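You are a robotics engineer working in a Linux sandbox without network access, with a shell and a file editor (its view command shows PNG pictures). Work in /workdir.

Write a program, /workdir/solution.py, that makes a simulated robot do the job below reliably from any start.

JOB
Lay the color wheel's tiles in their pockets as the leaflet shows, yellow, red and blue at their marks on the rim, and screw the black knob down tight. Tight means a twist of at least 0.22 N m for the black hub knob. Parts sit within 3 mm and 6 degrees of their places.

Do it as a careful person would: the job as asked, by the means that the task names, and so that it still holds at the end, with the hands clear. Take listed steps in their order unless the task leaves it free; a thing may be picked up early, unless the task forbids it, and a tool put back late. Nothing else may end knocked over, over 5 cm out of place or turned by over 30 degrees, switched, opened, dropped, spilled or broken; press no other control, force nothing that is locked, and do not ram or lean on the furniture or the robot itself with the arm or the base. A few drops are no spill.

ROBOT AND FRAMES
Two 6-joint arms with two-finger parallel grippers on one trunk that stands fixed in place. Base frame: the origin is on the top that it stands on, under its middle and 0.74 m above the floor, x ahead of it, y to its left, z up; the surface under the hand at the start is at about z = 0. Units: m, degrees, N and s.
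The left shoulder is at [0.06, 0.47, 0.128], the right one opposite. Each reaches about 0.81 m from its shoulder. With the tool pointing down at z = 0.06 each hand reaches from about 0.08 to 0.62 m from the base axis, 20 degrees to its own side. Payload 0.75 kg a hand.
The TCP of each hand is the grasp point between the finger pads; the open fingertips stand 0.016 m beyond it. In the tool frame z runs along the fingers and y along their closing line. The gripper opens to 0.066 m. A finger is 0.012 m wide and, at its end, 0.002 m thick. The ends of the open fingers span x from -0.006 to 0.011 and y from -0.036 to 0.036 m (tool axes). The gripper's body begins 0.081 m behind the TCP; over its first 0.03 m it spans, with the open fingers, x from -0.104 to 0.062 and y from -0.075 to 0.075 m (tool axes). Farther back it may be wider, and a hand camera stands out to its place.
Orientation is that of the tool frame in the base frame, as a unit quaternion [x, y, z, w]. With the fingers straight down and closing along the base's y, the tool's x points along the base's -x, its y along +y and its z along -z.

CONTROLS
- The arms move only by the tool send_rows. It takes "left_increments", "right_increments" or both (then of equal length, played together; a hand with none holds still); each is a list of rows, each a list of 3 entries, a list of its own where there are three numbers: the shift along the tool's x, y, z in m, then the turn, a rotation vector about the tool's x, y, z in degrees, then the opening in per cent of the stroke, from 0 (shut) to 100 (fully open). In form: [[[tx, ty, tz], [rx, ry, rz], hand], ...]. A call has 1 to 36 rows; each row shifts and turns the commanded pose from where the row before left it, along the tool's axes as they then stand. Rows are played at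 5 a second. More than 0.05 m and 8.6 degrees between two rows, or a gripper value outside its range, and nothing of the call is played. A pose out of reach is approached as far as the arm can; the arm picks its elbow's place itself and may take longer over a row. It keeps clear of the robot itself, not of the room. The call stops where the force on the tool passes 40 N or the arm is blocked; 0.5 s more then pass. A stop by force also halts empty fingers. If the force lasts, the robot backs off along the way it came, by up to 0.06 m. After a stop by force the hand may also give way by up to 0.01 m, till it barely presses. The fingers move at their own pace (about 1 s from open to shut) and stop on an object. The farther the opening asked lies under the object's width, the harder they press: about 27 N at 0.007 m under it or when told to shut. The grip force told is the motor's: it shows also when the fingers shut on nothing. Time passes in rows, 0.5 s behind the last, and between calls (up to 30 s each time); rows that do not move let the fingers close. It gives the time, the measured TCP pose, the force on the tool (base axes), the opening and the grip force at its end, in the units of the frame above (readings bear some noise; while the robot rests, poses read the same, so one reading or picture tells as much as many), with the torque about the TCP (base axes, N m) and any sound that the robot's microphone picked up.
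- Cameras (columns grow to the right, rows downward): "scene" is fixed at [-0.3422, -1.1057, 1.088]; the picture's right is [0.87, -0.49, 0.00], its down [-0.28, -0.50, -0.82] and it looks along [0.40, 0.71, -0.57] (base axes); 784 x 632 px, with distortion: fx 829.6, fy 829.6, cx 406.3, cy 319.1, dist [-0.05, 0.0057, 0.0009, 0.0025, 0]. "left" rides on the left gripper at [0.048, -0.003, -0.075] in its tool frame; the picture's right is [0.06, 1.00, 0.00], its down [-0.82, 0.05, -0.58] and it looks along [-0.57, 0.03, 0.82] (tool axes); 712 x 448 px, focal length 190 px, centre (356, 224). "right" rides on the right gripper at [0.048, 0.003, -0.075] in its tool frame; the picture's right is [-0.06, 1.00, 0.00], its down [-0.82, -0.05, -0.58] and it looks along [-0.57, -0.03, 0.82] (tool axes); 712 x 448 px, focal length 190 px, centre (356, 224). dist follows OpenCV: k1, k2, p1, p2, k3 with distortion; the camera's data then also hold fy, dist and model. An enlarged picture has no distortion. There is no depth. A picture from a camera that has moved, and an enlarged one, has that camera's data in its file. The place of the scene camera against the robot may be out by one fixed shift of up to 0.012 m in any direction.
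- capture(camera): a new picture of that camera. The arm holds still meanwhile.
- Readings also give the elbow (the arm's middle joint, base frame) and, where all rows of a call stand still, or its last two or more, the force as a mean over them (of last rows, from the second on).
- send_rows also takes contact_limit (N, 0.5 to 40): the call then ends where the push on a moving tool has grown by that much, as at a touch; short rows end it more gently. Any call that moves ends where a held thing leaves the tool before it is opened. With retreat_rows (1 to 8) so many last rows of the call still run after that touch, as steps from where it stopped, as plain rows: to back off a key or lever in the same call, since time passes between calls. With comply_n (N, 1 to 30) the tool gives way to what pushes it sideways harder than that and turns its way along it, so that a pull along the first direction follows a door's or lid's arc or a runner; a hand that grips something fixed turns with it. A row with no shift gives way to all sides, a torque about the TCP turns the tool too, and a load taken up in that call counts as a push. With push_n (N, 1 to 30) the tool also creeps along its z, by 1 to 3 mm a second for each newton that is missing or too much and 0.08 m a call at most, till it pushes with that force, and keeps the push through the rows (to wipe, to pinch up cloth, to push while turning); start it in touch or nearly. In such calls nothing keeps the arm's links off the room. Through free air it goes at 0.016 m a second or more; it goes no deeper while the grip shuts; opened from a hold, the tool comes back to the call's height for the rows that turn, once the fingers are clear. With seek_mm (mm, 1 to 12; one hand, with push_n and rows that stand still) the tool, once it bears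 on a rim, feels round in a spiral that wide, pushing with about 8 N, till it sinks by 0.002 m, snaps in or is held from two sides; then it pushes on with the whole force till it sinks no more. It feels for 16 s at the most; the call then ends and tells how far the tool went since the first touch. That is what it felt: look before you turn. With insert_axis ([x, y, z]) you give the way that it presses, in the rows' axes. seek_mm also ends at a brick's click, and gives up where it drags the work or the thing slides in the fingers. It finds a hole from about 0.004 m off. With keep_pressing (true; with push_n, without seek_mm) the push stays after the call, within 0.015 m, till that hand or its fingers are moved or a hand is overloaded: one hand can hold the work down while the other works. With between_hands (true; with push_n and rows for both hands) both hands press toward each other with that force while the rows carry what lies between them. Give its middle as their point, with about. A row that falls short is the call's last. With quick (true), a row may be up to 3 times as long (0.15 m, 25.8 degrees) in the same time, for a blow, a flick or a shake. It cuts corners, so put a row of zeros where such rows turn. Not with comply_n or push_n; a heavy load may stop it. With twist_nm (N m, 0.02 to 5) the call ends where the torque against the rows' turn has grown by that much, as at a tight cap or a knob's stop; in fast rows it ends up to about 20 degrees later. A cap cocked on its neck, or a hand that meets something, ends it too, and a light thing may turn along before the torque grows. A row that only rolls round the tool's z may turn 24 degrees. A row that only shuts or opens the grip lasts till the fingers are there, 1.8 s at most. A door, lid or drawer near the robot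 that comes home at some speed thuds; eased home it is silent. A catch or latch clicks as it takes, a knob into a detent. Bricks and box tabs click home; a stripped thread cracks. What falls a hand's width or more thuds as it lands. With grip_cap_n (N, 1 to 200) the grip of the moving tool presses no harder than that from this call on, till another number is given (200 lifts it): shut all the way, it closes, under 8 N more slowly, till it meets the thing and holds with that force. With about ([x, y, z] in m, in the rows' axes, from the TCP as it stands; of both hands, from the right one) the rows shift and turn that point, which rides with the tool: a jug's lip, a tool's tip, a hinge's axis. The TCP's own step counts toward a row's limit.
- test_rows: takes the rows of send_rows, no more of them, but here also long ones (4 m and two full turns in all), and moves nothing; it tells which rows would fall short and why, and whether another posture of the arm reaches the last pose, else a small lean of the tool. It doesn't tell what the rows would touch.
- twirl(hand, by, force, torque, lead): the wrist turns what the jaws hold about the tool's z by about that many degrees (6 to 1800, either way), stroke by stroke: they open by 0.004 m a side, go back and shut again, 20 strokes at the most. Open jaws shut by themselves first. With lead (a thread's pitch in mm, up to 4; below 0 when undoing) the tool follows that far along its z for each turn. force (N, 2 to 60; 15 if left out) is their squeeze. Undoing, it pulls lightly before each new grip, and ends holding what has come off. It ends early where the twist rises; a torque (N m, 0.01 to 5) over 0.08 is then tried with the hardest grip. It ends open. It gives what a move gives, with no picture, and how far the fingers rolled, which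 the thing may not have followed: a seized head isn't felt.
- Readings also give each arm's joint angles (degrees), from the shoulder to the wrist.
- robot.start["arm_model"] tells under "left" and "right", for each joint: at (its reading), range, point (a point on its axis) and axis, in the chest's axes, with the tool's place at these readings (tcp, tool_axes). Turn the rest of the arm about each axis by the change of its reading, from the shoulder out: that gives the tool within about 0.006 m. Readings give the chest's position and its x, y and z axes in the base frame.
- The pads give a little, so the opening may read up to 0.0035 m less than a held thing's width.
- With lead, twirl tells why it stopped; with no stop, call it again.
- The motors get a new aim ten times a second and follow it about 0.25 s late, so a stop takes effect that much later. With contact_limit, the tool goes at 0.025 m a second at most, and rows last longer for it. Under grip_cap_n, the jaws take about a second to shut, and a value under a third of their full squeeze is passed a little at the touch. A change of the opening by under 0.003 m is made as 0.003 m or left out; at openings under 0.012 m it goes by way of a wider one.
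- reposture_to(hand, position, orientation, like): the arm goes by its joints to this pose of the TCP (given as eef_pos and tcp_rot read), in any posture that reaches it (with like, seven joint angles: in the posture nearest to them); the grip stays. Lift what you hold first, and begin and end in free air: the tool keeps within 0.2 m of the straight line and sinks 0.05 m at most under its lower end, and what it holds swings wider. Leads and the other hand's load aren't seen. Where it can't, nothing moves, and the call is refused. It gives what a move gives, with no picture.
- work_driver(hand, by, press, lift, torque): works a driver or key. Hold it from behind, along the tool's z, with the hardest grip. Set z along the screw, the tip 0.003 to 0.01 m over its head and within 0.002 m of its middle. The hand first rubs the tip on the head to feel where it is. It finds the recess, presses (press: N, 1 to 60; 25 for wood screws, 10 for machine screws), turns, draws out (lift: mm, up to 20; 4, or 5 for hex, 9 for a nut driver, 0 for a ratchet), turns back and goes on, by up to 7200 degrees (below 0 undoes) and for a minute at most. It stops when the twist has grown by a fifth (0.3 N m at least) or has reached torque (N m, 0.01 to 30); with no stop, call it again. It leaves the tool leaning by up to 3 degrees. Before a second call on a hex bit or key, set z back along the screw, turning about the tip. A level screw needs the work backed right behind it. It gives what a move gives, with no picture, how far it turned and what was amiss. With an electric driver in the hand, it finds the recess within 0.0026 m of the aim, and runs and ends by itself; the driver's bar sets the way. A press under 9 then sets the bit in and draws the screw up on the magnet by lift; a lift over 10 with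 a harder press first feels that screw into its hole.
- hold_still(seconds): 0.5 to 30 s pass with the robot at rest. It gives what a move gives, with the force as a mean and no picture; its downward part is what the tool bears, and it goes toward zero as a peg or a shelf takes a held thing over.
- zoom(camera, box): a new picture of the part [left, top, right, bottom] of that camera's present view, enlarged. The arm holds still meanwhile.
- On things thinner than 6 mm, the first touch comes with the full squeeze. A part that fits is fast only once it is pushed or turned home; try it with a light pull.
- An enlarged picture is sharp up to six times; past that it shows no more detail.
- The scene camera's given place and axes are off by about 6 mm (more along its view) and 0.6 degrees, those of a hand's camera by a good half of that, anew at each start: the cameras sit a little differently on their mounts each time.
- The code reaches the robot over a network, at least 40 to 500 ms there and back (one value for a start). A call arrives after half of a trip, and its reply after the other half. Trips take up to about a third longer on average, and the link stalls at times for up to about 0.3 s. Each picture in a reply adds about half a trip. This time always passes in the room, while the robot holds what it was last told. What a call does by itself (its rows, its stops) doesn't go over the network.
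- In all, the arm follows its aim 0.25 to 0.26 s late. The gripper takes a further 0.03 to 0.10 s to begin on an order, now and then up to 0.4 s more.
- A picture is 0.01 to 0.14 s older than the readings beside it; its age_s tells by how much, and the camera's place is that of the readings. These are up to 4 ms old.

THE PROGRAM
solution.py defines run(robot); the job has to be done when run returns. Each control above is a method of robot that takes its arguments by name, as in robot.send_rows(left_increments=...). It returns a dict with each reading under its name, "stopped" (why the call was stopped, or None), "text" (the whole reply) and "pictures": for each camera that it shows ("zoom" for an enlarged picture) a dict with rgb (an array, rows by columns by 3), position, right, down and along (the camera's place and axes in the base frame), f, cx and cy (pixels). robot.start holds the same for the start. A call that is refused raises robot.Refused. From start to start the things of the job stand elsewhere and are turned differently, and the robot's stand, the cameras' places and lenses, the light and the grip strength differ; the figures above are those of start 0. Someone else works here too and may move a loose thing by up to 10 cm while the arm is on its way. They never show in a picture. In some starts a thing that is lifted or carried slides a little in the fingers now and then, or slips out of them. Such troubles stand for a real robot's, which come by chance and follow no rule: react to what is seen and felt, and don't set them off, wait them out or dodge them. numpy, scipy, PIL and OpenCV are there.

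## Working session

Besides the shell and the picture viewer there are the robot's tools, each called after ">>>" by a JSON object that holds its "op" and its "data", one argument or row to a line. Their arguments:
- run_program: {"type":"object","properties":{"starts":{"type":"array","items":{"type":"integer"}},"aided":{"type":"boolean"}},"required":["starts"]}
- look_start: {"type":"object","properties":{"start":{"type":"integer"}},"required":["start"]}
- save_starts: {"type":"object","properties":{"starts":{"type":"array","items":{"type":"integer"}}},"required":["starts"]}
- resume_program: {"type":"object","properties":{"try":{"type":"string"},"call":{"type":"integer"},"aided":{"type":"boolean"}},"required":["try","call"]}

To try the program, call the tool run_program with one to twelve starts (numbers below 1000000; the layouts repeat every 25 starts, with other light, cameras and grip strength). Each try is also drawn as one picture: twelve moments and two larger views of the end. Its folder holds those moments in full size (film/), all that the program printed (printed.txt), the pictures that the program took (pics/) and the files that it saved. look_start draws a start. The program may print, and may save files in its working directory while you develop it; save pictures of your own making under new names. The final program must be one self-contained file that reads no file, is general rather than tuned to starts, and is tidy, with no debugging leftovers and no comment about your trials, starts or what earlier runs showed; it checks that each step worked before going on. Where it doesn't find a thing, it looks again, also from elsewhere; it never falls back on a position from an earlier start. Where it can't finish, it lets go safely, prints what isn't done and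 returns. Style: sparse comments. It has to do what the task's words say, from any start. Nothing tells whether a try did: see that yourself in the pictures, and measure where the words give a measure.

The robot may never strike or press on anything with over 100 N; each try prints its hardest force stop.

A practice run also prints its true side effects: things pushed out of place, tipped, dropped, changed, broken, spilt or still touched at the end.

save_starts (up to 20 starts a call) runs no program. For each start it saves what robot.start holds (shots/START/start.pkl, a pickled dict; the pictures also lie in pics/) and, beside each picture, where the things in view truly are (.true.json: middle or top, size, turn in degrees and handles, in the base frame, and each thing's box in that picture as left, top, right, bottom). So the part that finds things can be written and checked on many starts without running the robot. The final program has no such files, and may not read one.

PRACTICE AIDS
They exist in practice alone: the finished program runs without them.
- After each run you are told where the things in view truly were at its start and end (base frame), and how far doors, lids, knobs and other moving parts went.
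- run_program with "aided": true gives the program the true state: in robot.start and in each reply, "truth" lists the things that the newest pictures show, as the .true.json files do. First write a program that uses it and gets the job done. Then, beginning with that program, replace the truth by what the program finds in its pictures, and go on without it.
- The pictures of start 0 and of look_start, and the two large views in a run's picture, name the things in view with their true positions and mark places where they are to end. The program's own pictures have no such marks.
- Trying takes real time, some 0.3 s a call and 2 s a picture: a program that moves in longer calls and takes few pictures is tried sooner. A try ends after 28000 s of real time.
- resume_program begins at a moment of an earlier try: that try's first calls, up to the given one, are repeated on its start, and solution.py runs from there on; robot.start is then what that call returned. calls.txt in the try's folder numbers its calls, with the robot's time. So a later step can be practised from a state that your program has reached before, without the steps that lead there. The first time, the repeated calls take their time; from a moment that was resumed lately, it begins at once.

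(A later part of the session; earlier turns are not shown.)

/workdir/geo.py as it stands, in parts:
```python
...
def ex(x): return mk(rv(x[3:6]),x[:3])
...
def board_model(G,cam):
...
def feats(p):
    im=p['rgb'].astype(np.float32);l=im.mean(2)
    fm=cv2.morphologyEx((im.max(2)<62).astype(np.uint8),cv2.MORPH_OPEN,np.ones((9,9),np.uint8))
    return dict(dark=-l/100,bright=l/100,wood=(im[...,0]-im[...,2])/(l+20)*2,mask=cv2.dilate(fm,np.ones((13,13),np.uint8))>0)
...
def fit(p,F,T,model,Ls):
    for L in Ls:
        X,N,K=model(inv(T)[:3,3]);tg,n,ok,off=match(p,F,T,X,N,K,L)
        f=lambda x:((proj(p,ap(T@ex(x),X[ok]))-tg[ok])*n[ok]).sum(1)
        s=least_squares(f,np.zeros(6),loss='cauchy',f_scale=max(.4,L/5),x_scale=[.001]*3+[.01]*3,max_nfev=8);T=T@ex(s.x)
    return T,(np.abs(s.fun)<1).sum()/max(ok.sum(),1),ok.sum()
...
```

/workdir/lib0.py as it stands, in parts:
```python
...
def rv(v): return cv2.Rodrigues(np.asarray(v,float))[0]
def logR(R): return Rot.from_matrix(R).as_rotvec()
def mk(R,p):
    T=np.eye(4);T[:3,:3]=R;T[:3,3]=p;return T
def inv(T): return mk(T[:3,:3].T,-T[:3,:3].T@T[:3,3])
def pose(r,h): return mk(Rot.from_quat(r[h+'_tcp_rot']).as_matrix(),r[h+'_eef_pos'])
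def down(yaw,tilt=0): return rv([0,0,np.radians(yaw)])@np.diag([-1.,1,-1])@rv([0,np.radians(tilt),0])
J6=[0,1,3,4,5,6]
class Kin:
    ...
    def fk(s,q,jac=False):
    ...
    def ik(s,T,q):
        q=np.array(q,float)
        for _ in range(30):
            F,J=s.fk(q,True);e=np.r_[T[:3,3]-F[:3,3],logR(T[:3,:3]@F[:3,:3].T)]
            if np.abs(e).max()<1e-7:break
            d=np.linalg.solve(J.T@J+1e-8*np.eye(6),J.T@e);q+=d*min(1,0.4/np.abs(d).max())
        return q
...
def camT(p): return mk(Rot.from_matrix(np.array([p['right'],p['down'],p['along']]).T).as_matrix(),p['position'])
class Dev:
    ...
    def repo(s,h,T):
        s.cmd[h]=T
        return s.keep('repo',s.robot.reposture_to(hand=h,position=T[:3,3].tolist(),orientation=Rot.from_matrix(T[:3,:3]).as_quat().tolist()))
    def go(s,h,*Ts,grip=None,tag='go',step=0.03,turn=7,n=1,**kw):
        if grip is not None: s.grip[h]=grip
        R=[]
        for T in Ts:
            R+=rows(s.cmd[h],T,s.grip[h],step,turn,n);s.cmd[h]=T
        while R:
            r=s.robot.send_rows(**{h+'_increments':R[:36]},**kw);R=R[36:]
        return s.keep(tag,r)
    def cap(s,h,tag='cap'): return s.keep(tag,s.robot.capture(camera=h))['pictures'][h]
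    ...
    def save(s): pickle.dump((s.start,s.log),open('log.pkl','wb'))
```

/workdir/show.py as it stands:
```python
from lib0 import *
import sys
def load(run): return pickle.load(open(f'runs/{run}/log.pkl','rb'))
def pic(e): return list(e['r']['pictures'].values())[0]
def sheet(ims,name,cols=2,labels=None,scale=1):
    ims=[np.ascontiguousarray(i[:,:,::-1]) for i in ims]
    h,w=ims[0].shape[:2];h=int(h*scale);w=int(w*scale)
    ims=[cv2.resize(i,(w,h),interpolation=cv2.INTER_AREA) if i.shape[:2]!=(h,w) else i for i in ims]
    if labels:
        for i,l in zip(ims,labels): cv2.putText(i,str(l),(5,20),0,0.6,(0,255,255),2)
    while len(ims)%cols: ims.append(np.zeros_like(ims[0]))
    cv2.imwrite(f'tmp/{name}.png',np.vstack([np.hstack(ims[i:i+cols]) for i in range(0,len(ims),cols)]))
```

View /workdir/tmp/a.png

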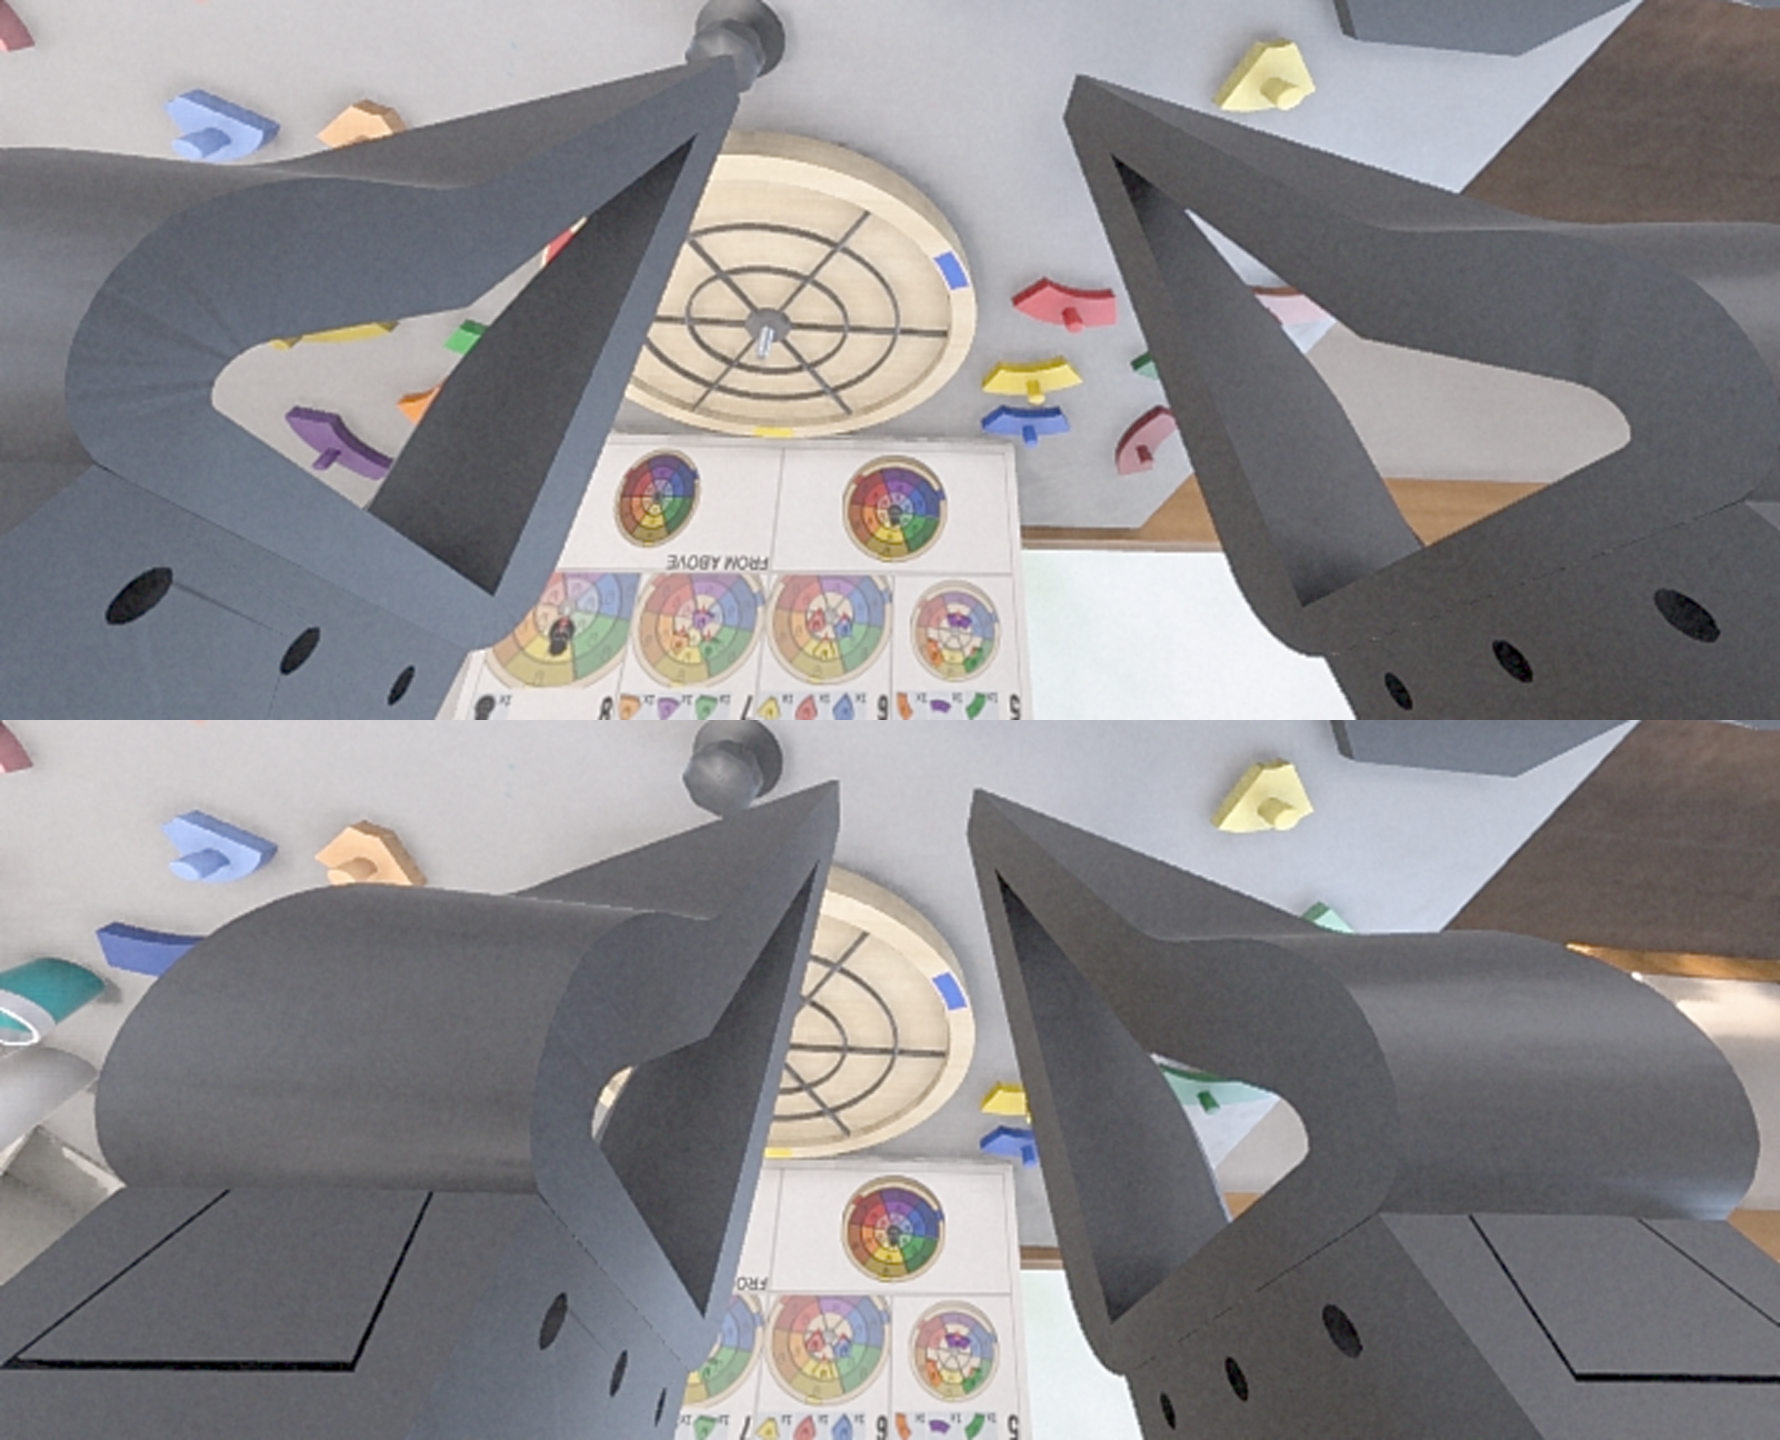

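```bash
cd /workdir; cat > exp.py <<'E'
def run(robot):
    d=Dev(robot);h='left';K=d.kin[h]
    rng=np.random.default_rng(0)
    c=np.array([t for t in robot.start['truth'] if 'board' in t['name']][0]['centre']);c[2]=0
    d.repo('right',mk(down(0),[0.25,-0.35,0.25]))
    d.repo(h,mk(down(0),c+[0,0,.22]));d.cap(h,'view')
    d.go(h,mk(down(0),c+[0,0,.10]));d.cap(h,'view')
    for g in (60,30,100):
        d.go(h,d.cmd[h],grip=g,n=3);d.cap(h,'fing')
    q0=K.ik(d.cmd[h],np.radians(d.r[h+'_joint angles'])[J6])
    for a in [1.5,3,2.5,2,1.5,1,.75,.5,.25,0,-.25,-.5,-.75,-1,-1.5,-1,-.5,0,.5,1,1.25,1.5,1.75,2,2.25,2.5]:
        d.go(h,K.fk(q0+np.radians(a)*np.array([.7,-.7,-.7,1,1,1])),tag='sweep');d.cap(h,'sweepc')
    for ang,rad,z,yaw in ((60,.07,.08,-100),(120,.08,.08,-40),(180,.08,.08,20),(-120,.08,.08,80),(-70,.08,.08,110),(-20,.06,.09,100),(0,0,.18,40),(-120,.2,.09,60),(180,.2,.09,0),(120,.2,.09,-60),(90,.22,.09,-90),(60,.24,.11,-120),(90,.3,.11,-90),(90,.1,.11,-40)):
        T=mk(down(yaw),c+[rad*np.cos(np.radians(ang)),rad*np.sin(np.radians(ang)),z])
        d.go(h,mk(T[:3,:3],T[:3,3]+[0,0,.03]),T);d.cap(h,'view')
    d.go(h,mk(down(0),[.3,.45,.2]))
    h='right'
    for p,yaw in (([.3,-.08,.22],60),([.3,-.02,.10],70),([.4,-.05,.10],90),([.48,-.12,.10],110),([.55,-.22,.12],120),([.35,-.17,.12],80),([.2,-.1,.1],50),([.22,.02,.1],30),([.33,-.04,.1],0),([.33,-.04,.1],130)):
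        T=mk(down(yaw),p)
        d.go(h,mk(T[:3,:3],T[:3,3]+[0,0,.03]),T);d.cap(h,'view')
    d.save()
E
cat lib0.py exp.py > solution.py
```

```text
(no output)
```

>>> {"op": "run_program", "data": {
  "starts": [3,6,10,13],
  "aided": true
}}

```text
start 3: the program ran to its end; ended at 134 s after 112 calls; force stops 0; side effects: none; picture: runs/009_start3/film.png
truly, at the start (base frame, m): round wheel board middle [0.356, 0.148, 0.023], turned -94.0 degrees; light yellow tile middle [0.227, 0.515, 0.012], turned 100.0 degrees; light orange tile middle [0.175, -0.012, 0.012], turned -97.0 degrees; light red tile middle [0.089, -0.088, 0.012], turned 86.0 degrees; light purple tile middle [0.286, 0.335, 0.012], turned 98.0 degrees; light blue tile middle [0.286, -0.089, 0.012], turned -101.0 degrees; light green tile middle [0.261, 0.442, 0.012], turned -137.0 degrees; bright yellow tile middle [0.413, 0.354, 0.012], turned -108.0 degrees; bright orange tile middle [0.479, -0.067, 0.012], turned -89.0 degrees; bright red tile middle [0.342, 0.352, 0.012], turned -90.0 degrees; bright purple tile middle [0.361, -0.058, 0.012], turned -80.0 degrees; bright blue tile middle [0.484, 0.352, 0.012], turned -100.0 degrees; bright green tile middle [0.419, -0.058, 0.012], turned -90.0 degrees; dark yellow tile middle [0.439, -0.203, 0.012], turned -94.0 degrees; dark orange tile middle [0.36, 0.481, 0.012], turned -87.0 degrees; dark red tile middle [0.599, 0.425, 0.012], turned 20.0 degrees
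truly, at the end (base frame, m): round wheel board middle [0.356, 0.148, 0.023], turned -94.0 degrees; light yellow tile middle [0.227, 0.515, 0.012], turned 100.0 degrees; light orange tile middle [0.175, -0.012, 0.012], turned -97.0 degrees; light red tile middle [0.089, -0.088, 0.012], turned 86.0 degrees; light purple tile middle [0.286, 0.335, 0.012], turned 98.0 degrees; light blue tile middle [0.286, -0.089, 0.012], turned -101.0 degrees; light green tile middle [0.261, 0.442, 0.012], turned -137.0 degrees; bright yellow tile middle [0.413, 0.354, 0.012], turned -108.0 degrees; bright orange tile middle [0.479, -0.067, 0.012], turned -89.0 degrees; bright red tile middle [0.342, 0.352, 0.012], turned -90.0 degrees; bright purple tile middle [0.361, -0.058, 0.012], turned -80.0 degrees; bright blue tile middle [0.484, 0.352, 0.012], turned -100.0 degrees; bright green tile middle [0.419, -0.058, 0.012], turned -90.0 degrees; dark yellow tile middle [0.439, -0.203, 0.012], turned -94.0 degrees; dark orange tile middle [0.36, 0.481, 0.012], turned -87.0 degrees; dark red tile middle [0.599, 0.425, 0.012], turned 20.0 degrees

start 6: the program ran to its end; ended at 94 s after 112 calls; force stops 0; side effects: none; picture: runs/009_start6/film.png
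truly, at the start (base frame, m): round wheel board middle [0.403, 0.143, 0.023], turned -91.0 degrees; light yellow tile middle [0.25, 0.515, 0.012], turned -59.0 degrees; light orange tile middle [0.227, 0.088, 0.012], turned -97.0 degrees; light red tile middle [0.19, -0.228, 0.012], turned -96.0 degrees; light purple tile middle [0.133, 0.228, 0.012], turned -40.0 degrees; light blue tile middle [0.255, -0.046, 0.012], turned -89.0 degrees; light green tile middle [0.256, 0.331, 0.012], turned -100.0 degrees; bright yellow tile middle [0.42, 0.343, 0.012], turned -95.0 degrees; bright orange tile middle [0.491, -0.063, 0.012], turned -93.0 degrees; bright red tile middle [0.338, 0.361, 0.012], turned -95.0 degrees; bright purple tile middle [0.337, -0.059, 0.012], turned -85.0 degrees; bright blue tile middle [0.483, 0.355, 0.012], turned -97.0 degrees; bright green tile middle [0.397, -0.058, 0.012], turned -95.0 degrees; dark yellow tile middle [0.447, -0.2, 0.012], turned -86.0 degrees; dark orange tile middle [0.361, 0.486, 0.012], turned -86.0 degrees; dark red tile middle [0.592, 0.414, 0.012], turned 65.0 degrees
truly, at the end (base frame, m): round wheel board middle [0.403, 0.143, 0.023], turned -91.0 degrees; light yellow tile middle [0.25, 0.515, 0.012], turned -59.0 degrees; light orange tile middle [0.227, 0.088, 0.012], turned -97.0 degrees; light red tile middle [0.19, -0.228, 0.012], turned -96.0 degrees; light purple tile middle [0.133, 0.228, 0.012], turned -40.0 degrees; light blue tile middle [0.255, -0.046, 0.012], turned -89.0 degrees; light green tile middle [0.256, 0.331, 0.012], turned -100.0 degrees; bright yellow tile middle [0.42, 0.343, 0.012], turned -95.0 degrees; bright orange tile middle [0.491, -0.063, 0.012], turned -93.0 degrees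; bright red tile middle [0.338, 0.361, 0.012], turned -95.0 degrees; bright purple tile middle [0.337, -0.059, 0.012], turned -85.0 degrees; bright blue tile middle [0.483, 0.355, 0.012], turned -97.0 degrees; bright green tile middle [0.397, -0.058, 0.012], turned -95.0 degrees; dark yellow tile middle [0.447, -0.2, 0.012], turned -86.0 degrees; dark orange tile middle [0.361, 0.486, 0.012], turned -86.0 degrees; dark red tile middle [0.592, 0.414, 0.012], turned 65.0 degrees

start 10: the program ran to its end; ended at 105 s after 112 calls; force stops 0; side effects: none; picture: runs/009_start10/film.png
truly, at the start (base frame, m): round wheel board middle [0.38, 0.145, 0.023], turned -90.0 degrees; light yellow tile middle [0.342, 0.524, 0.012], turned -15.0 degrees; light orange tile middle [0.199, 0.008, 0.012], turned 3.0 degrees; light red tile middle [0.128, -0.091, 0.012], turned -176.0 degrees; light purple tile middle [0.189, 0.344, 0.012], turned 180.0 degrees; light blue tile middle [0.201, -0.148, 0.012], turned -85.0 degrees; light green tile middle [0.195, 0.461, 0.012], turned -45.0 degrees; bright yellow tile middle [0.431, 0.347, 0.012], turned -106.0 degrees; bright orange tile middle [0.493, -0.053, 0.012], turned -88.0 degrees; bright red tile middle [0.329, 0.379, 0.012], turned 19.0 degrees; bright purple tile middle [0.323, -0.051, 0.012], turned -101.0 degrees; bright blue tile middle [0.501, 0.347, 0.012], turned -98.0 degrees; bright green tile middle [0.393, -0.052, 0.012], turned -99.0 degrees; dark yellow tile middle [0.422, -0.18, 0.012], turned -90.0 degrees; dark orange tile middle [0.318, 0.463, 0.012], turned 0.0 degrees; dark red tile middle [0.492, 0.482, 0.012], turned -86.0 degrees
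truly, at the end (base frame, m): round wheel board middle [0.38, 0.145, 0.023], turned -90.0 degrees; light yellow tile middle [0.342, 0.524, 0.012], turned -15.0 degrees; light orange tile middle [0.199, 0.008, 0.012], turned 3.0 degrees; light red tile middle [0.128, -0.091, 0.012], turned -176.0 degrees; light purple tile middle [0.189, 0.344, 0.012], turned 180.0 degrees; light blue tile middle [0.201, -0.148, 0.012], turned -85.0 degrees; light green tile middle [0.195, 0.461, 0.012], turned -45.0 degrees; bright yellow tile middle [0.431, 0.347, 0.012], turned -106.0 degrees; bright orange tile middle [0.493, -0.053, 0.012], turned -88.0 degrees; bright red tile middle [0.329, 0.379, 0.012], turned 19.0 degrees; bright purple tile middle [0.26, -0.044, 0.012], turned -95.0 degrees; bright blue tile middle [0.501, 0.347, 0.012], turned -98.0 degrees; bright green tile middle [0.393, -0.052, 0.012], turned -99.0 degrees; dark yellow tile middle [0.422, -0.18, 0.012], turned -90.0 degrees; dark orange tile middle [0.318, 0.463, 0.012], turned 0.0 degrees; dark red tile middle [0.492, 0.482, 0.012], turned -86.0 degrees

start 13: the program ran to its end; ended at 121 s after 112 calls; force stops 0; side effects: none; picture: runs/009_start13/film.png
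truly, at the start (base frame, m): round wheel board middle [0.36, 0.156, 0.023], turned -90.0 degrees; light yellow tile middle [0.224, 0.487, 0.012], turned 73.0 degrees; light orange tile middle [0.226, -0.043, 0.012], turned -118.0 degrees; light red tile middle [0.174, -0.238, 0.012], turned -107.0 degrees; light purple tile middle [0.186, 0.277, 0.012], turned -98.0 degrees; light blue tile middle [0.245, -0.129, 0.012], turned -13.0 degrees; light green tile middle [0.221, 0.354, 0.012], turned -111.0 degrees; bright yellow tile middle [0.42, 0.376, 0.012], turned -101.0 degrees; bright orange tile middle [0.502, -0.086, 0.012], turned -79.0 degrees; bright red tile middle [0.331, 0.368, 0.012], turned -80.0 degrees; bright purple tile middle [0.33, -0.045, 0.012], turned -104.0 degrees; bright blue tile middle [0.505, 0.351, 0.012], turned -85.0 degrees; bright green tile middle [0.423, -0.046, 0.012], turned -85.0 degrees; dark yellow tile middle [0.428, -0.193, 0.012], turned -79.0 degrees; dark orange tile middle [0.333, 0.486, 0.012], turned -96.0 degrees; dark red tile middle [0.617, 0.457, 0.012], turned 113.0 degrees
truly, at the end (base frame, m): round wheel board middle [0.36, 0.156, 0.023], turned -90.0 degrees; light yellow tile middle [0.224, 0.487, 0.012], turned 73.0 degrees; light orange tile middle [0.226, -0.043, 0.012], turned -118.0 degrees; light red tile middle [0.174, -0.238, 0.012], turned -107.0 degrees; light purple tile middle [0.186, 0.277, 0.012], turned -98.0 degrees; light blue tile middle [0.245, -0.129, 0.012], turned -13.0 degrees; light green tile middle [0.221, 0.354, 0.012], turned -111.0 degrees; bright yellow tile middle [0.42, 0.376, 0.012], turned -101.0 degrees; bright orange tile middle [0.502, -0.086, 0.012], turned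 -79.0 degrees; bright red tile middle [0.331, 0.368, 0.012], turned -80.0 degrees; bright purple tile middle [0.33, -0.045, 0.012], turned -104.0 degrees; bright blue tile middle [0.505, 0.351, 0.012], turned -85.0 degrees; bright green tile middle [0.423, -0.046, 0.012], turned -85.0 degrees; dark yellow tile middle [0.428, -0.193, 0.012], turned -79.0 degrees; dark orange tile middle [0.333, 0.486, 0.012], turned -96.0 degrees; dark red tile middle [0.617, 0.457, 0.012], turned 113.0 degrees
```

```bash
cd /workdir; ls -la --time-style=full-iso runs/009*/log.pkl; df -h /workdir
```

```text
-rw-r--r-- 1 agent agent 56476430 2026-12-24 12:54:04.095046582 +0000 runs/009_start10/log.pkl
-rw-r--r-- 1 agent agent 56476358 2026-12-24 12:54:08.263046758 +0000 runs/009_start13/log.pkl
-rw-r--r-- 1 agent agent 56476653 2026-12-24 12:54:15.515047064 +0000 runs/009_start3/log.pkl
-rw-r--r-- 1 agent agent 56476339 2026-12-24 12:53:59.683046396 +0000 runs/009_start6/log.pkl
Filesystem      Size  Used Avail Use% Mounted on
/dev/vda        252G  2.2G   80G   3% /
```

```bash
cd /workdir; cat > ana8.py <<'E'
from geo import *
import sys
G=dict(w=.0015,w2=.0003,hf=.020,h1=.0228,h2=.0248,r1=.052,r2=.086,rh=.015,hh1=.0235,hh=.0262,ch=.002,H=.026,rin=.1218)
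rng=np.random.default_rng(0);D={}
for s in (3,6,10,13):
    st,log=load(f'009_start{s}');b=[t for t in st['truth'] if 'board' in t['name']][0]
    B=mk(rv([0,0,np.radians(b['yaw']+90)]),[*b['centre'][:2],0]);last={};D[s]=[]
    for i,e in enumerate(log):
        if e['tag'] not in('view','sweepc'):continue
        h=list(e['r']['pictures'])[0];p=pic(e);F=feats(p);Tt=pose(log[i-1]['r'],h);best=None
        for k in range(25 if h not in last else 1 if e['tag']=='sweepc' else 4):
            x=rng.normal(size=6)*[.004,.004,.004,.03,.03,.05]*(k>0)*(1 if h not in last else .4)
            dp,dR=last.get(h,(0,np.eye(3)))
            T0=inv(mk(dR@Tt[:3,:3],Tt[:3,3]+dp)@ex(x)@inv(Tt)@camT(p))@B
            T,q,n=fit(p,F,T0,lambda c:board_model(G,c),[12,8,6,4,3,2,2] if h not in last else [8,5,3,2,2])
            if best is None or q*n>best[1]*best[2]:best=T,q,n
        T=best[0];E=B@inv(T)@inv(camT(p))@Tt
        if best[1]>.65: last[h]=(E-Tt)[:3,3],E[:3,:3]@Tt[:3,:3].T
        D[s].append(dict(h=h,tag=e['tag'],C=B@inv(T),Cr=camT(p),Tt=Tt,cmd=e['cmd'][h],r={k:v for k,v in log[i-1]['r'].items() if k!='truth'},q=best[1],n=best[2],kin=Kin(st,h)))
        if e['tag']=='view': print(s,h[0],i,'%.2f %d'%best[1:],np.array(log[i-1]['r'][h+'_joint angles'])[[0,1,3,5,6]].round(),((E-Tt)[:3,3]*1000).round(1),np.degrees(logR(E[:3,:3]@Tt[:3,:3].T)).round(2))
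pickle.dump(D,open('tmp/D.pkl','wb'))
E
time python3 ana8.py
```

```text
3 l 2 0.87 784 [48. 16. 72. 94. 48.] [-3.4  5.5  8.1] [-0.75  2.   -3.21]
3 l 4 0.89 595 [48. 19. 90. 72. 47.] [-3.2  6.   8.4] [-0.67  1.92 -2.49]
3 l 64 0.90 622 [ 39.  17.  96.  67. -61.] [2.8 4.3 8.2] [-1.02  1.47 -2.3 ]
3 l 66 0.89 617 [ 44.   7. 111.  63.   4.] [-0.5  6.8  8.3] [-0.63  1.72 -2.19]
3 l 68 0.89 624 [ 56.  12. 105.  64.  76.] [-3.8  6.4  7.9] [-0.35  1.99 -2.26]
3 l 70 0.92 616 [ 56.  26.  83.  72. 136.] [-4.2  2.4  8.1] [-0.56  2.1  -2.51]
3 l 72 0.90 614 [ 51.  35.  68.  78. 161.] [-3.   0.2  8.3] [-0.9   2.02 -2.63]
3 l 74 0.92 572 [ 44.  30.  74.  76. 144.] [-3.1 -0.3  8.6] [-1.12  1.97 -2.63]
3 l 76 0.91 698 [47. 17. 79. 86. 88.] [-4.7  3.2  8.2] [-0.89  2.11 -2.89]
3 l 78 0.92 667 [ 68.  40.  58.  83. 128.] [-4.6  4.8  8.4] [-0.18  2.28 -2.86]
3 l 80 0.92 702 [ 73.   2. 116.  63.  74.] [-3.2  9.4  8.1] [ 0.32  1.96 -2.17]
3 l 82 0.93 722 [ 38. -14. 133.  61. -22.] [0.8 5.9 8. ] [-0.84  1.56 -2.13]
3 l 84 0.95 747 [ 19.  -2. 121.  62. -71.] [3.6 3.1 8.5] [-1.41  1.06 -2.18]
3 l 86 0.95 796 [  16.   18.   90.   73. -104.] [5.  0.6 8.7] [-1.74  0.93 -2.53]
3 l 88 0.92 882 [  4.  -6. 121.  66. -86.] [4.8 1.8 8.1] [-1.84  0.64 -2.25]
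3 l 90 0.87 630 [ 37.   7. 105.  69.  -4.] [-0.3  5.9  8.1] [-0.95  1.64 -2.35]
3 r 93 0.93 602 [58. 20. 64. 96. -1.] [-3.8  7.9  2. ] [ 0.5  -2.08 -1.88]
3 r 95 0.92 643 [62. 34. 66. 81. -8.] [-4.1  7.1  2.6] [ 0.48 -2.08 -1.58]
3 r 97 0.89 646 [ 51.  41.  52.  87. -39.] [-4.1  5.   3.4] [ 0.19 -2.3  -1.72]
3 r 99 0.89 776 [ 40.  43.  49.  88. -70.] [-4.   2.5  4. ] [-0.18 -2.46 -1.71]
3 r 101 0.87 854 [ 27.  45.  43.  94. -92.] [-4.2  0.2  4.3] [-0.54 -2.46 -1.86]
3 r 103 0.88 747 [ 46.  15.  93.  74. -34.] [-4.3  4.2  4.1] [-0.04 -2.28 -1.41]
3 r 105 0.93 748 [ 69.  12. 100.  69.  19.] [-5.2  8.4  3. ] [ 0.71 -1.83 -1.36]
3 r 107 0.90 674 [72. 34. 64. 82. 42.] [-3.6  9.   1.8] [ 0.77 -1.81 -1.64]
3 r 109 0.94 272 [58. 34. 67. 81. 58.] [-2.4  7.8  2.4] [ 0.51 -2.06 -1.61]
3 r 111 0.93 462 [ 58.  34.  66.  81. -72.] [-4.2  4.4  2.6] [ 0.59 -2.37 -1.6 ]
6 l 2 0.82 771 [43. 24. 59. 98. 43.] [-2.3 -0.1  7.2] [ 1.12 -0.44  1.8 ]
6 l 4 0.83 613 [44. 26. 79. 76. 43.] [-2.1  1.5  7.2] [ 0.96 -0.33  1.4 ]
6 l 64 0.84 626 [ 35.  25.  84.  72. -65.] [3.3 1.5 7.8] [ 1.53 -0.82  1.3 ]
6 l 66 0.88 648 [ 40.  13. 102.  65.  -0.] [0.2 3.3 7.9] [ 1.31 -0.36  1.23]
6 l 68 0.92 651 [51. 17. 96. 67. 71.] [-2.3  1.4  7.1] [ 0.67 -0.43  1.26]
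6 l 70 0.90 618 [ 52.  32.  72.  76. 132.] [-2.2 -2.6  6.4] [ 0.29 -0.94  1.39]
6 l 72 0.92 627 [ 48.  43.  54.  84. 157.] [-1.  -4.5  7.1] [ 0.33 -1.22  1.5 ]
6 l 74 0.89 580 [ 41.  40.  59.  83. 141.] [-1.3 -4.3  7.2] [ 0.51 -0.98  1.51]
6 l 76 0.87 701 [43. 26. 66. 90. 84.] [-2.5 -1.6  7.2] [ 0.71 -0.47  1.64]
6 l 78 0.91 728 [ 64.  46.  46.  89. 124.] [-3.4 -1.7  6.3] [ 0.2  -0.91  1.62]
6 l 80 0.95 686 [ 66.   6. 111.  64.  66.] [-1.9  2.7  7.1] [ 0.64 -0.48  1.26]
6 l 82 0.91 749 [ 33.  -6. 125.  62. -28.] [1.4 4.5 8.5] [ 1.52 -0.33  1.22]
6 l 84 0.91 746 [ 18.   6. 110.  64. -72.] [3.1 2.8 8.8] [ 1.63 -0.39  1.25]
6 l 86 0.93 850 [  15.   26.   76.   78. -105.] [ 4.4 -0.2  8.5] [ 1.56 -0.71  1.43]
6 l 88 0.89 830 [  5.   2. 111.  67. -86.] [3.3 2.6 8.4] [ 1.57 -0.18  1.27]
6 l 90 0.78 705 [33. 14. 95. 71. -7.] [0.  2.8 7.8] [ 1.39 -0.29  1.37]
6 r 93 0.86 835 [58. 21. 64. 96. -1.] [-2.1  3.1 -4.9] [-0.    0.81 -0.75]
6 r 95 0.94 725 [62. 34. 66. 81. -8.] [-2.2  1.9 -5. ] [-0.09  0.8  -1.09]
6 r 97 0.93 716 [ 51.  41.  53.  87. -39.] [-3.9  1.  -4.1] [ 0.24  0.89 -0.97]
6 r 99 0.92 865 [ 40.  43.  50.  88. -70.] [-5.1  0.4 -4.2] [ 0.55  0.95 -0.93]
6 r 101 0.88 851 [ 27.  45.  42.  94. -93.] [-5.7  0.4 -3.7] [ 0.85  0.96 -0.78]
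6 r 103 0.94 866 [ 46.  15.  93.  74. -35.] [-4.4  2.3 -4.2] [ 0.29  0.81 -1.18]
6 r 105 0.89 853 [ 69.  12. 100.  69.  19.] [-1.4  2.  -5.3] [-0.33  0.63 -1.25]
6 r 107 0.94 772 [72. 35. 64. 82. 42.] [ 1.5  1.3 -5.6] [-0.42  0.71 -0.93]
6 r 109 0.91 352 [58. 34. 67. 81. 57.] [ 2.   0.1 -5.3] [-0.22  0.85 -0.99]
6 r 111 0.91 510 [ 58.  34.  66.  81. -72.] [-5.3 -0.7 -5.2] [ 0.18  1.05 -1.09]
10 l 2 0.82 800 [45. 20. 66. 96. 45.] [0.8 6.1 3.5] [-0.25  4.38  1.59]
10 l 4 0.84 609 [45. 22. 85. 73. 45.] [2.  6.5 3.5] [-0.14  4.4   2.88]
10 l 64 0.85 629 [ 37.  21.  90.  70. -63.] [1.2 7.  3.8] [-0.84  4.33  3.11]
10 l 66 0.84 624 [ 42.  10. 106.  64.   2.] [0.3 6.  3.4] [-0.31  4.27  3.4 ]
10 l 68 0.86 629 [ 53.  15. 100.  66.  73.] [2.9 7.1 3.3] [0.6  4.27 3.28]
10 l 70 0.85 633 [ 54.  29.  78.  74. 134.] [5.5 8.  3.3] [0.59 4.39 2.86]
10 l 72 0.86 636 [ 49.  40.  60.  82. 159.] [6.  8.  4.4] [0.03 4.42 2.42]
10 l 74 0.88 576 [ 43.  35.  66.  80. 143.] [4.4 6.6 3.4] [-0.42  4.49  2.55]
10 l 76 0.85 696 [45. 21. 72. 88. 86.] [2.3 5.9 3.5] [-0.24  4.54  2.09]
10 l 78 0.95 673 [ 66.  43.  52.  86. 126.] [7.7 9.3 3.2] [1.42 4.23 2.15]
10 l 80 0.94 705 [ 70.   4. 113.  63.  71.] [4.3 8.9 2.6] [1.9  3.78 3.63]
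10 l 82 0.92 716 [ 35. -10. 129.  61. -25.] [-1.3  3.4  3.4] [-0.84  4.29  3.59]
10 l 84 0.88 764 [ 18.   3. 115.  63. -72.] [-1.   1.7  3.6] [-2.14  3.88  3.51]
10 l 86 0.92 795 [  15.   22.   83.   76. -104.] [-0.   3.1  3.3] [-2.61  3.81  2.77]
10 l 88 0.88 871 [  4.  -2. 116.  66. -86.] [-0.7 -1.6  3.1] [-3.15  3.3   3.27]
10 l 90 0.82 661 [ 35.  10. 100.  70.  -5.] [-0.1  4.6  3.2] [-0.97  4.34  3.13]
10 r 93 0.89 824 [58. 20. 65. 96. -1.] [-6.2  5.5 -1.8] [ 5.13  5.42 -0.99]
10 r 95 0.93 710 [62. 34. 66. 81. -8.] [-5.   4.5 -2. ] [ 4.64  5.52 -2.85]
10 r 97 0.88 729 [ 51.  42.  52.  87. -38.] [-4.6  4.5 -0.9] [ 5.45  4.71 -2.1 ]
10 r 99 0.85 873 [ 40.  43.  49.  89. -70.] [-4.5  4.4 -1.3] [ 6.23  3.49 -1.92]
10 r 101 0.81 860 [ 27.  45.  43.  93. -93.] [-4.5  3.  -1.8] [ 6.85  1.97 -1.54]
10 r 103 0.87 866 [ 46.  15.  91.  74. -34.] [-5.7  7.2 -2.5] [ 5.84  4.   -3.62]
10 r 105 0.89 856 [ 69.  12. 101.  68.  19.] [-7.1  4.5 -3. ] [ 3.89  5.59 -4.27]
10 r 107 0.91 748 [72. 35. 64. 82. 41.] [-3.9  2.1 -2.7] [ 3.92  6.16 -2.7 ]
10 r 109 0.90 392 [58. 33. 68. 80. 57.] [-2.4  0.6 -2.9] [ 5.46  4.94 -3.02]
10 r 111 0.87 457 [ 58.  33.  68.  80. -72.] [-8.8  4.8 -1.5] [ 4.75  4.96 -3.04]
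13 l 2 0.85 734 [46. 15. 72. 94. 46.] [ 3.6 -6.9 -4.8] [-0.12 -1.38  1.37]
13 l 4 0.87 564 [46. 19. 90. 72. 46.] [ 4.3 -5.5 -4.2] [-0.14 -1.29  1.31]
13 l 64 0.88 611 [ 38.  17.  96.  67. -62.] [-3.7 -6.7 -3.8] [-0.39 -1.47  1.25]
13 l 66 0.86 641 [ 43.   6. 112.  62.   3.] [ 1.7 -7.4 -4.2] [-0.21 -1.43  1.26]
13 l 68 0.88 624 [ 55.  11. 106.  64.  75.] [ 4.8 -2.9 -4.7] [-0.22 -1.14  1.24]
13 l 70 0.87 593 [ 56.  25.  84.  72. 135.] [ 2.3  1.6 -5.4] [-0.31 -0.98  1.28]
13 l 72 0.84 619 [ 50.  34.  69.  78. 160.] [-0.1  2.6 -4.8] [-0.39 -1.05  1.34]
13 l 74 0.90 561 [ 43.  30.  75.  76. 144.] [ 1.2  2.5 -4.4] [-0.24 -1.05  1.31]
13 l 76 0.88 671 [46. 16. 80. 86. 87.] [ 4.7 -2.2 -4.8] [-0.13 -1.23  1.37]
13 l 78 0.91 716 [ 68.  37.  61.  82. 128.] [ 2.8 -0.  -6.3] [-0.45 -0.92  1.32]
13 l 80 0.93 736 [ 72.   1. 116.  63.  73.] [ 3.5 -5.  -5.8] [-0.37 -1.07  1.3 ]
13 l 82 0.91 750 [ 36. -15. 134.  61. -24.] [ 0.8 -6.8 -3.3] [-0.18 -1.32  1.18]
13 l 84 0.92 786 [ 18.  -2. 120.  62. -72.] [-2.4 -6.4 -2.7] [-0.01 -1.52  1.27]
13 l 86 0.94 801 [  14.   18.   90.   73. -106.] [-4.5 -4.9 -2.3] [-0.03 -1.49  1.35]
13 l 88 0.93 872 [  3.  -6. 120.  66. -88.] [-1.7 -6.1 -3. ] [ 0.06 -1.51  1.23]
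13 l 90 0.85 664 [ 35.   6. 106.  68.  -5.] [ 2.1 -7.7 -3.8] [-0.1  -1.45  1.33]
13 r 93 0.90 677 [58. 21. 64. 96. -1.] [-0.2  1.6  0.3] [-0.6  -3.17  3.93]
13 r 95 0.92 639 [62. 34. 66. 82. -8.] [-0.4  2.4  0.1] [-0.34 -3.19  4.59]
13 r 97 0.90 714 [ 51.  41.  53.  87. -38.] [0.8 1.1 0.1] [-0.79 -3.12  4.35]
13 r 99 0.85 859 [ 40.  43.  49.  88. -70.] [ 2.1  0.9 -0.3] [-1.16 -2.81  4.28]
13 r 101 0.80 851 [ 27.  45.  43.  93. -93.] [ 2.2 -0.4 -0.3] [-1.71 -2.35  4.06]
13 r 103 0.85 861 [ 46.  15.  92.  74. -35.] [ 1.4  0.3 -0.2] [-0.95 -2.99  4.96]
13 r 105 0.88 826 [ 69.  12. 100.  69.  19.] [-1.8  3.3  0.2] [ 0.01 -3.05  5.18]
13 r 107 0.89 690 [72. 35. 64. 82. 41.] [-4.2  4.   0.2] [-0.08 -3.12  4.55]
13 r 109 0.89 312 [58. 34. 67. 81. 57.] [-4.8  4.6 -0.9] [-0.91 -2.96  4.63]
13 r 111 0.83 446 [ 58.  34.  67.  81. -72.] [ 3.2  4.1 -0.1] [-0.11 -2.87  4.63]
real	0m29.294s
user	0m29.327s
sys	0m0.104s
```

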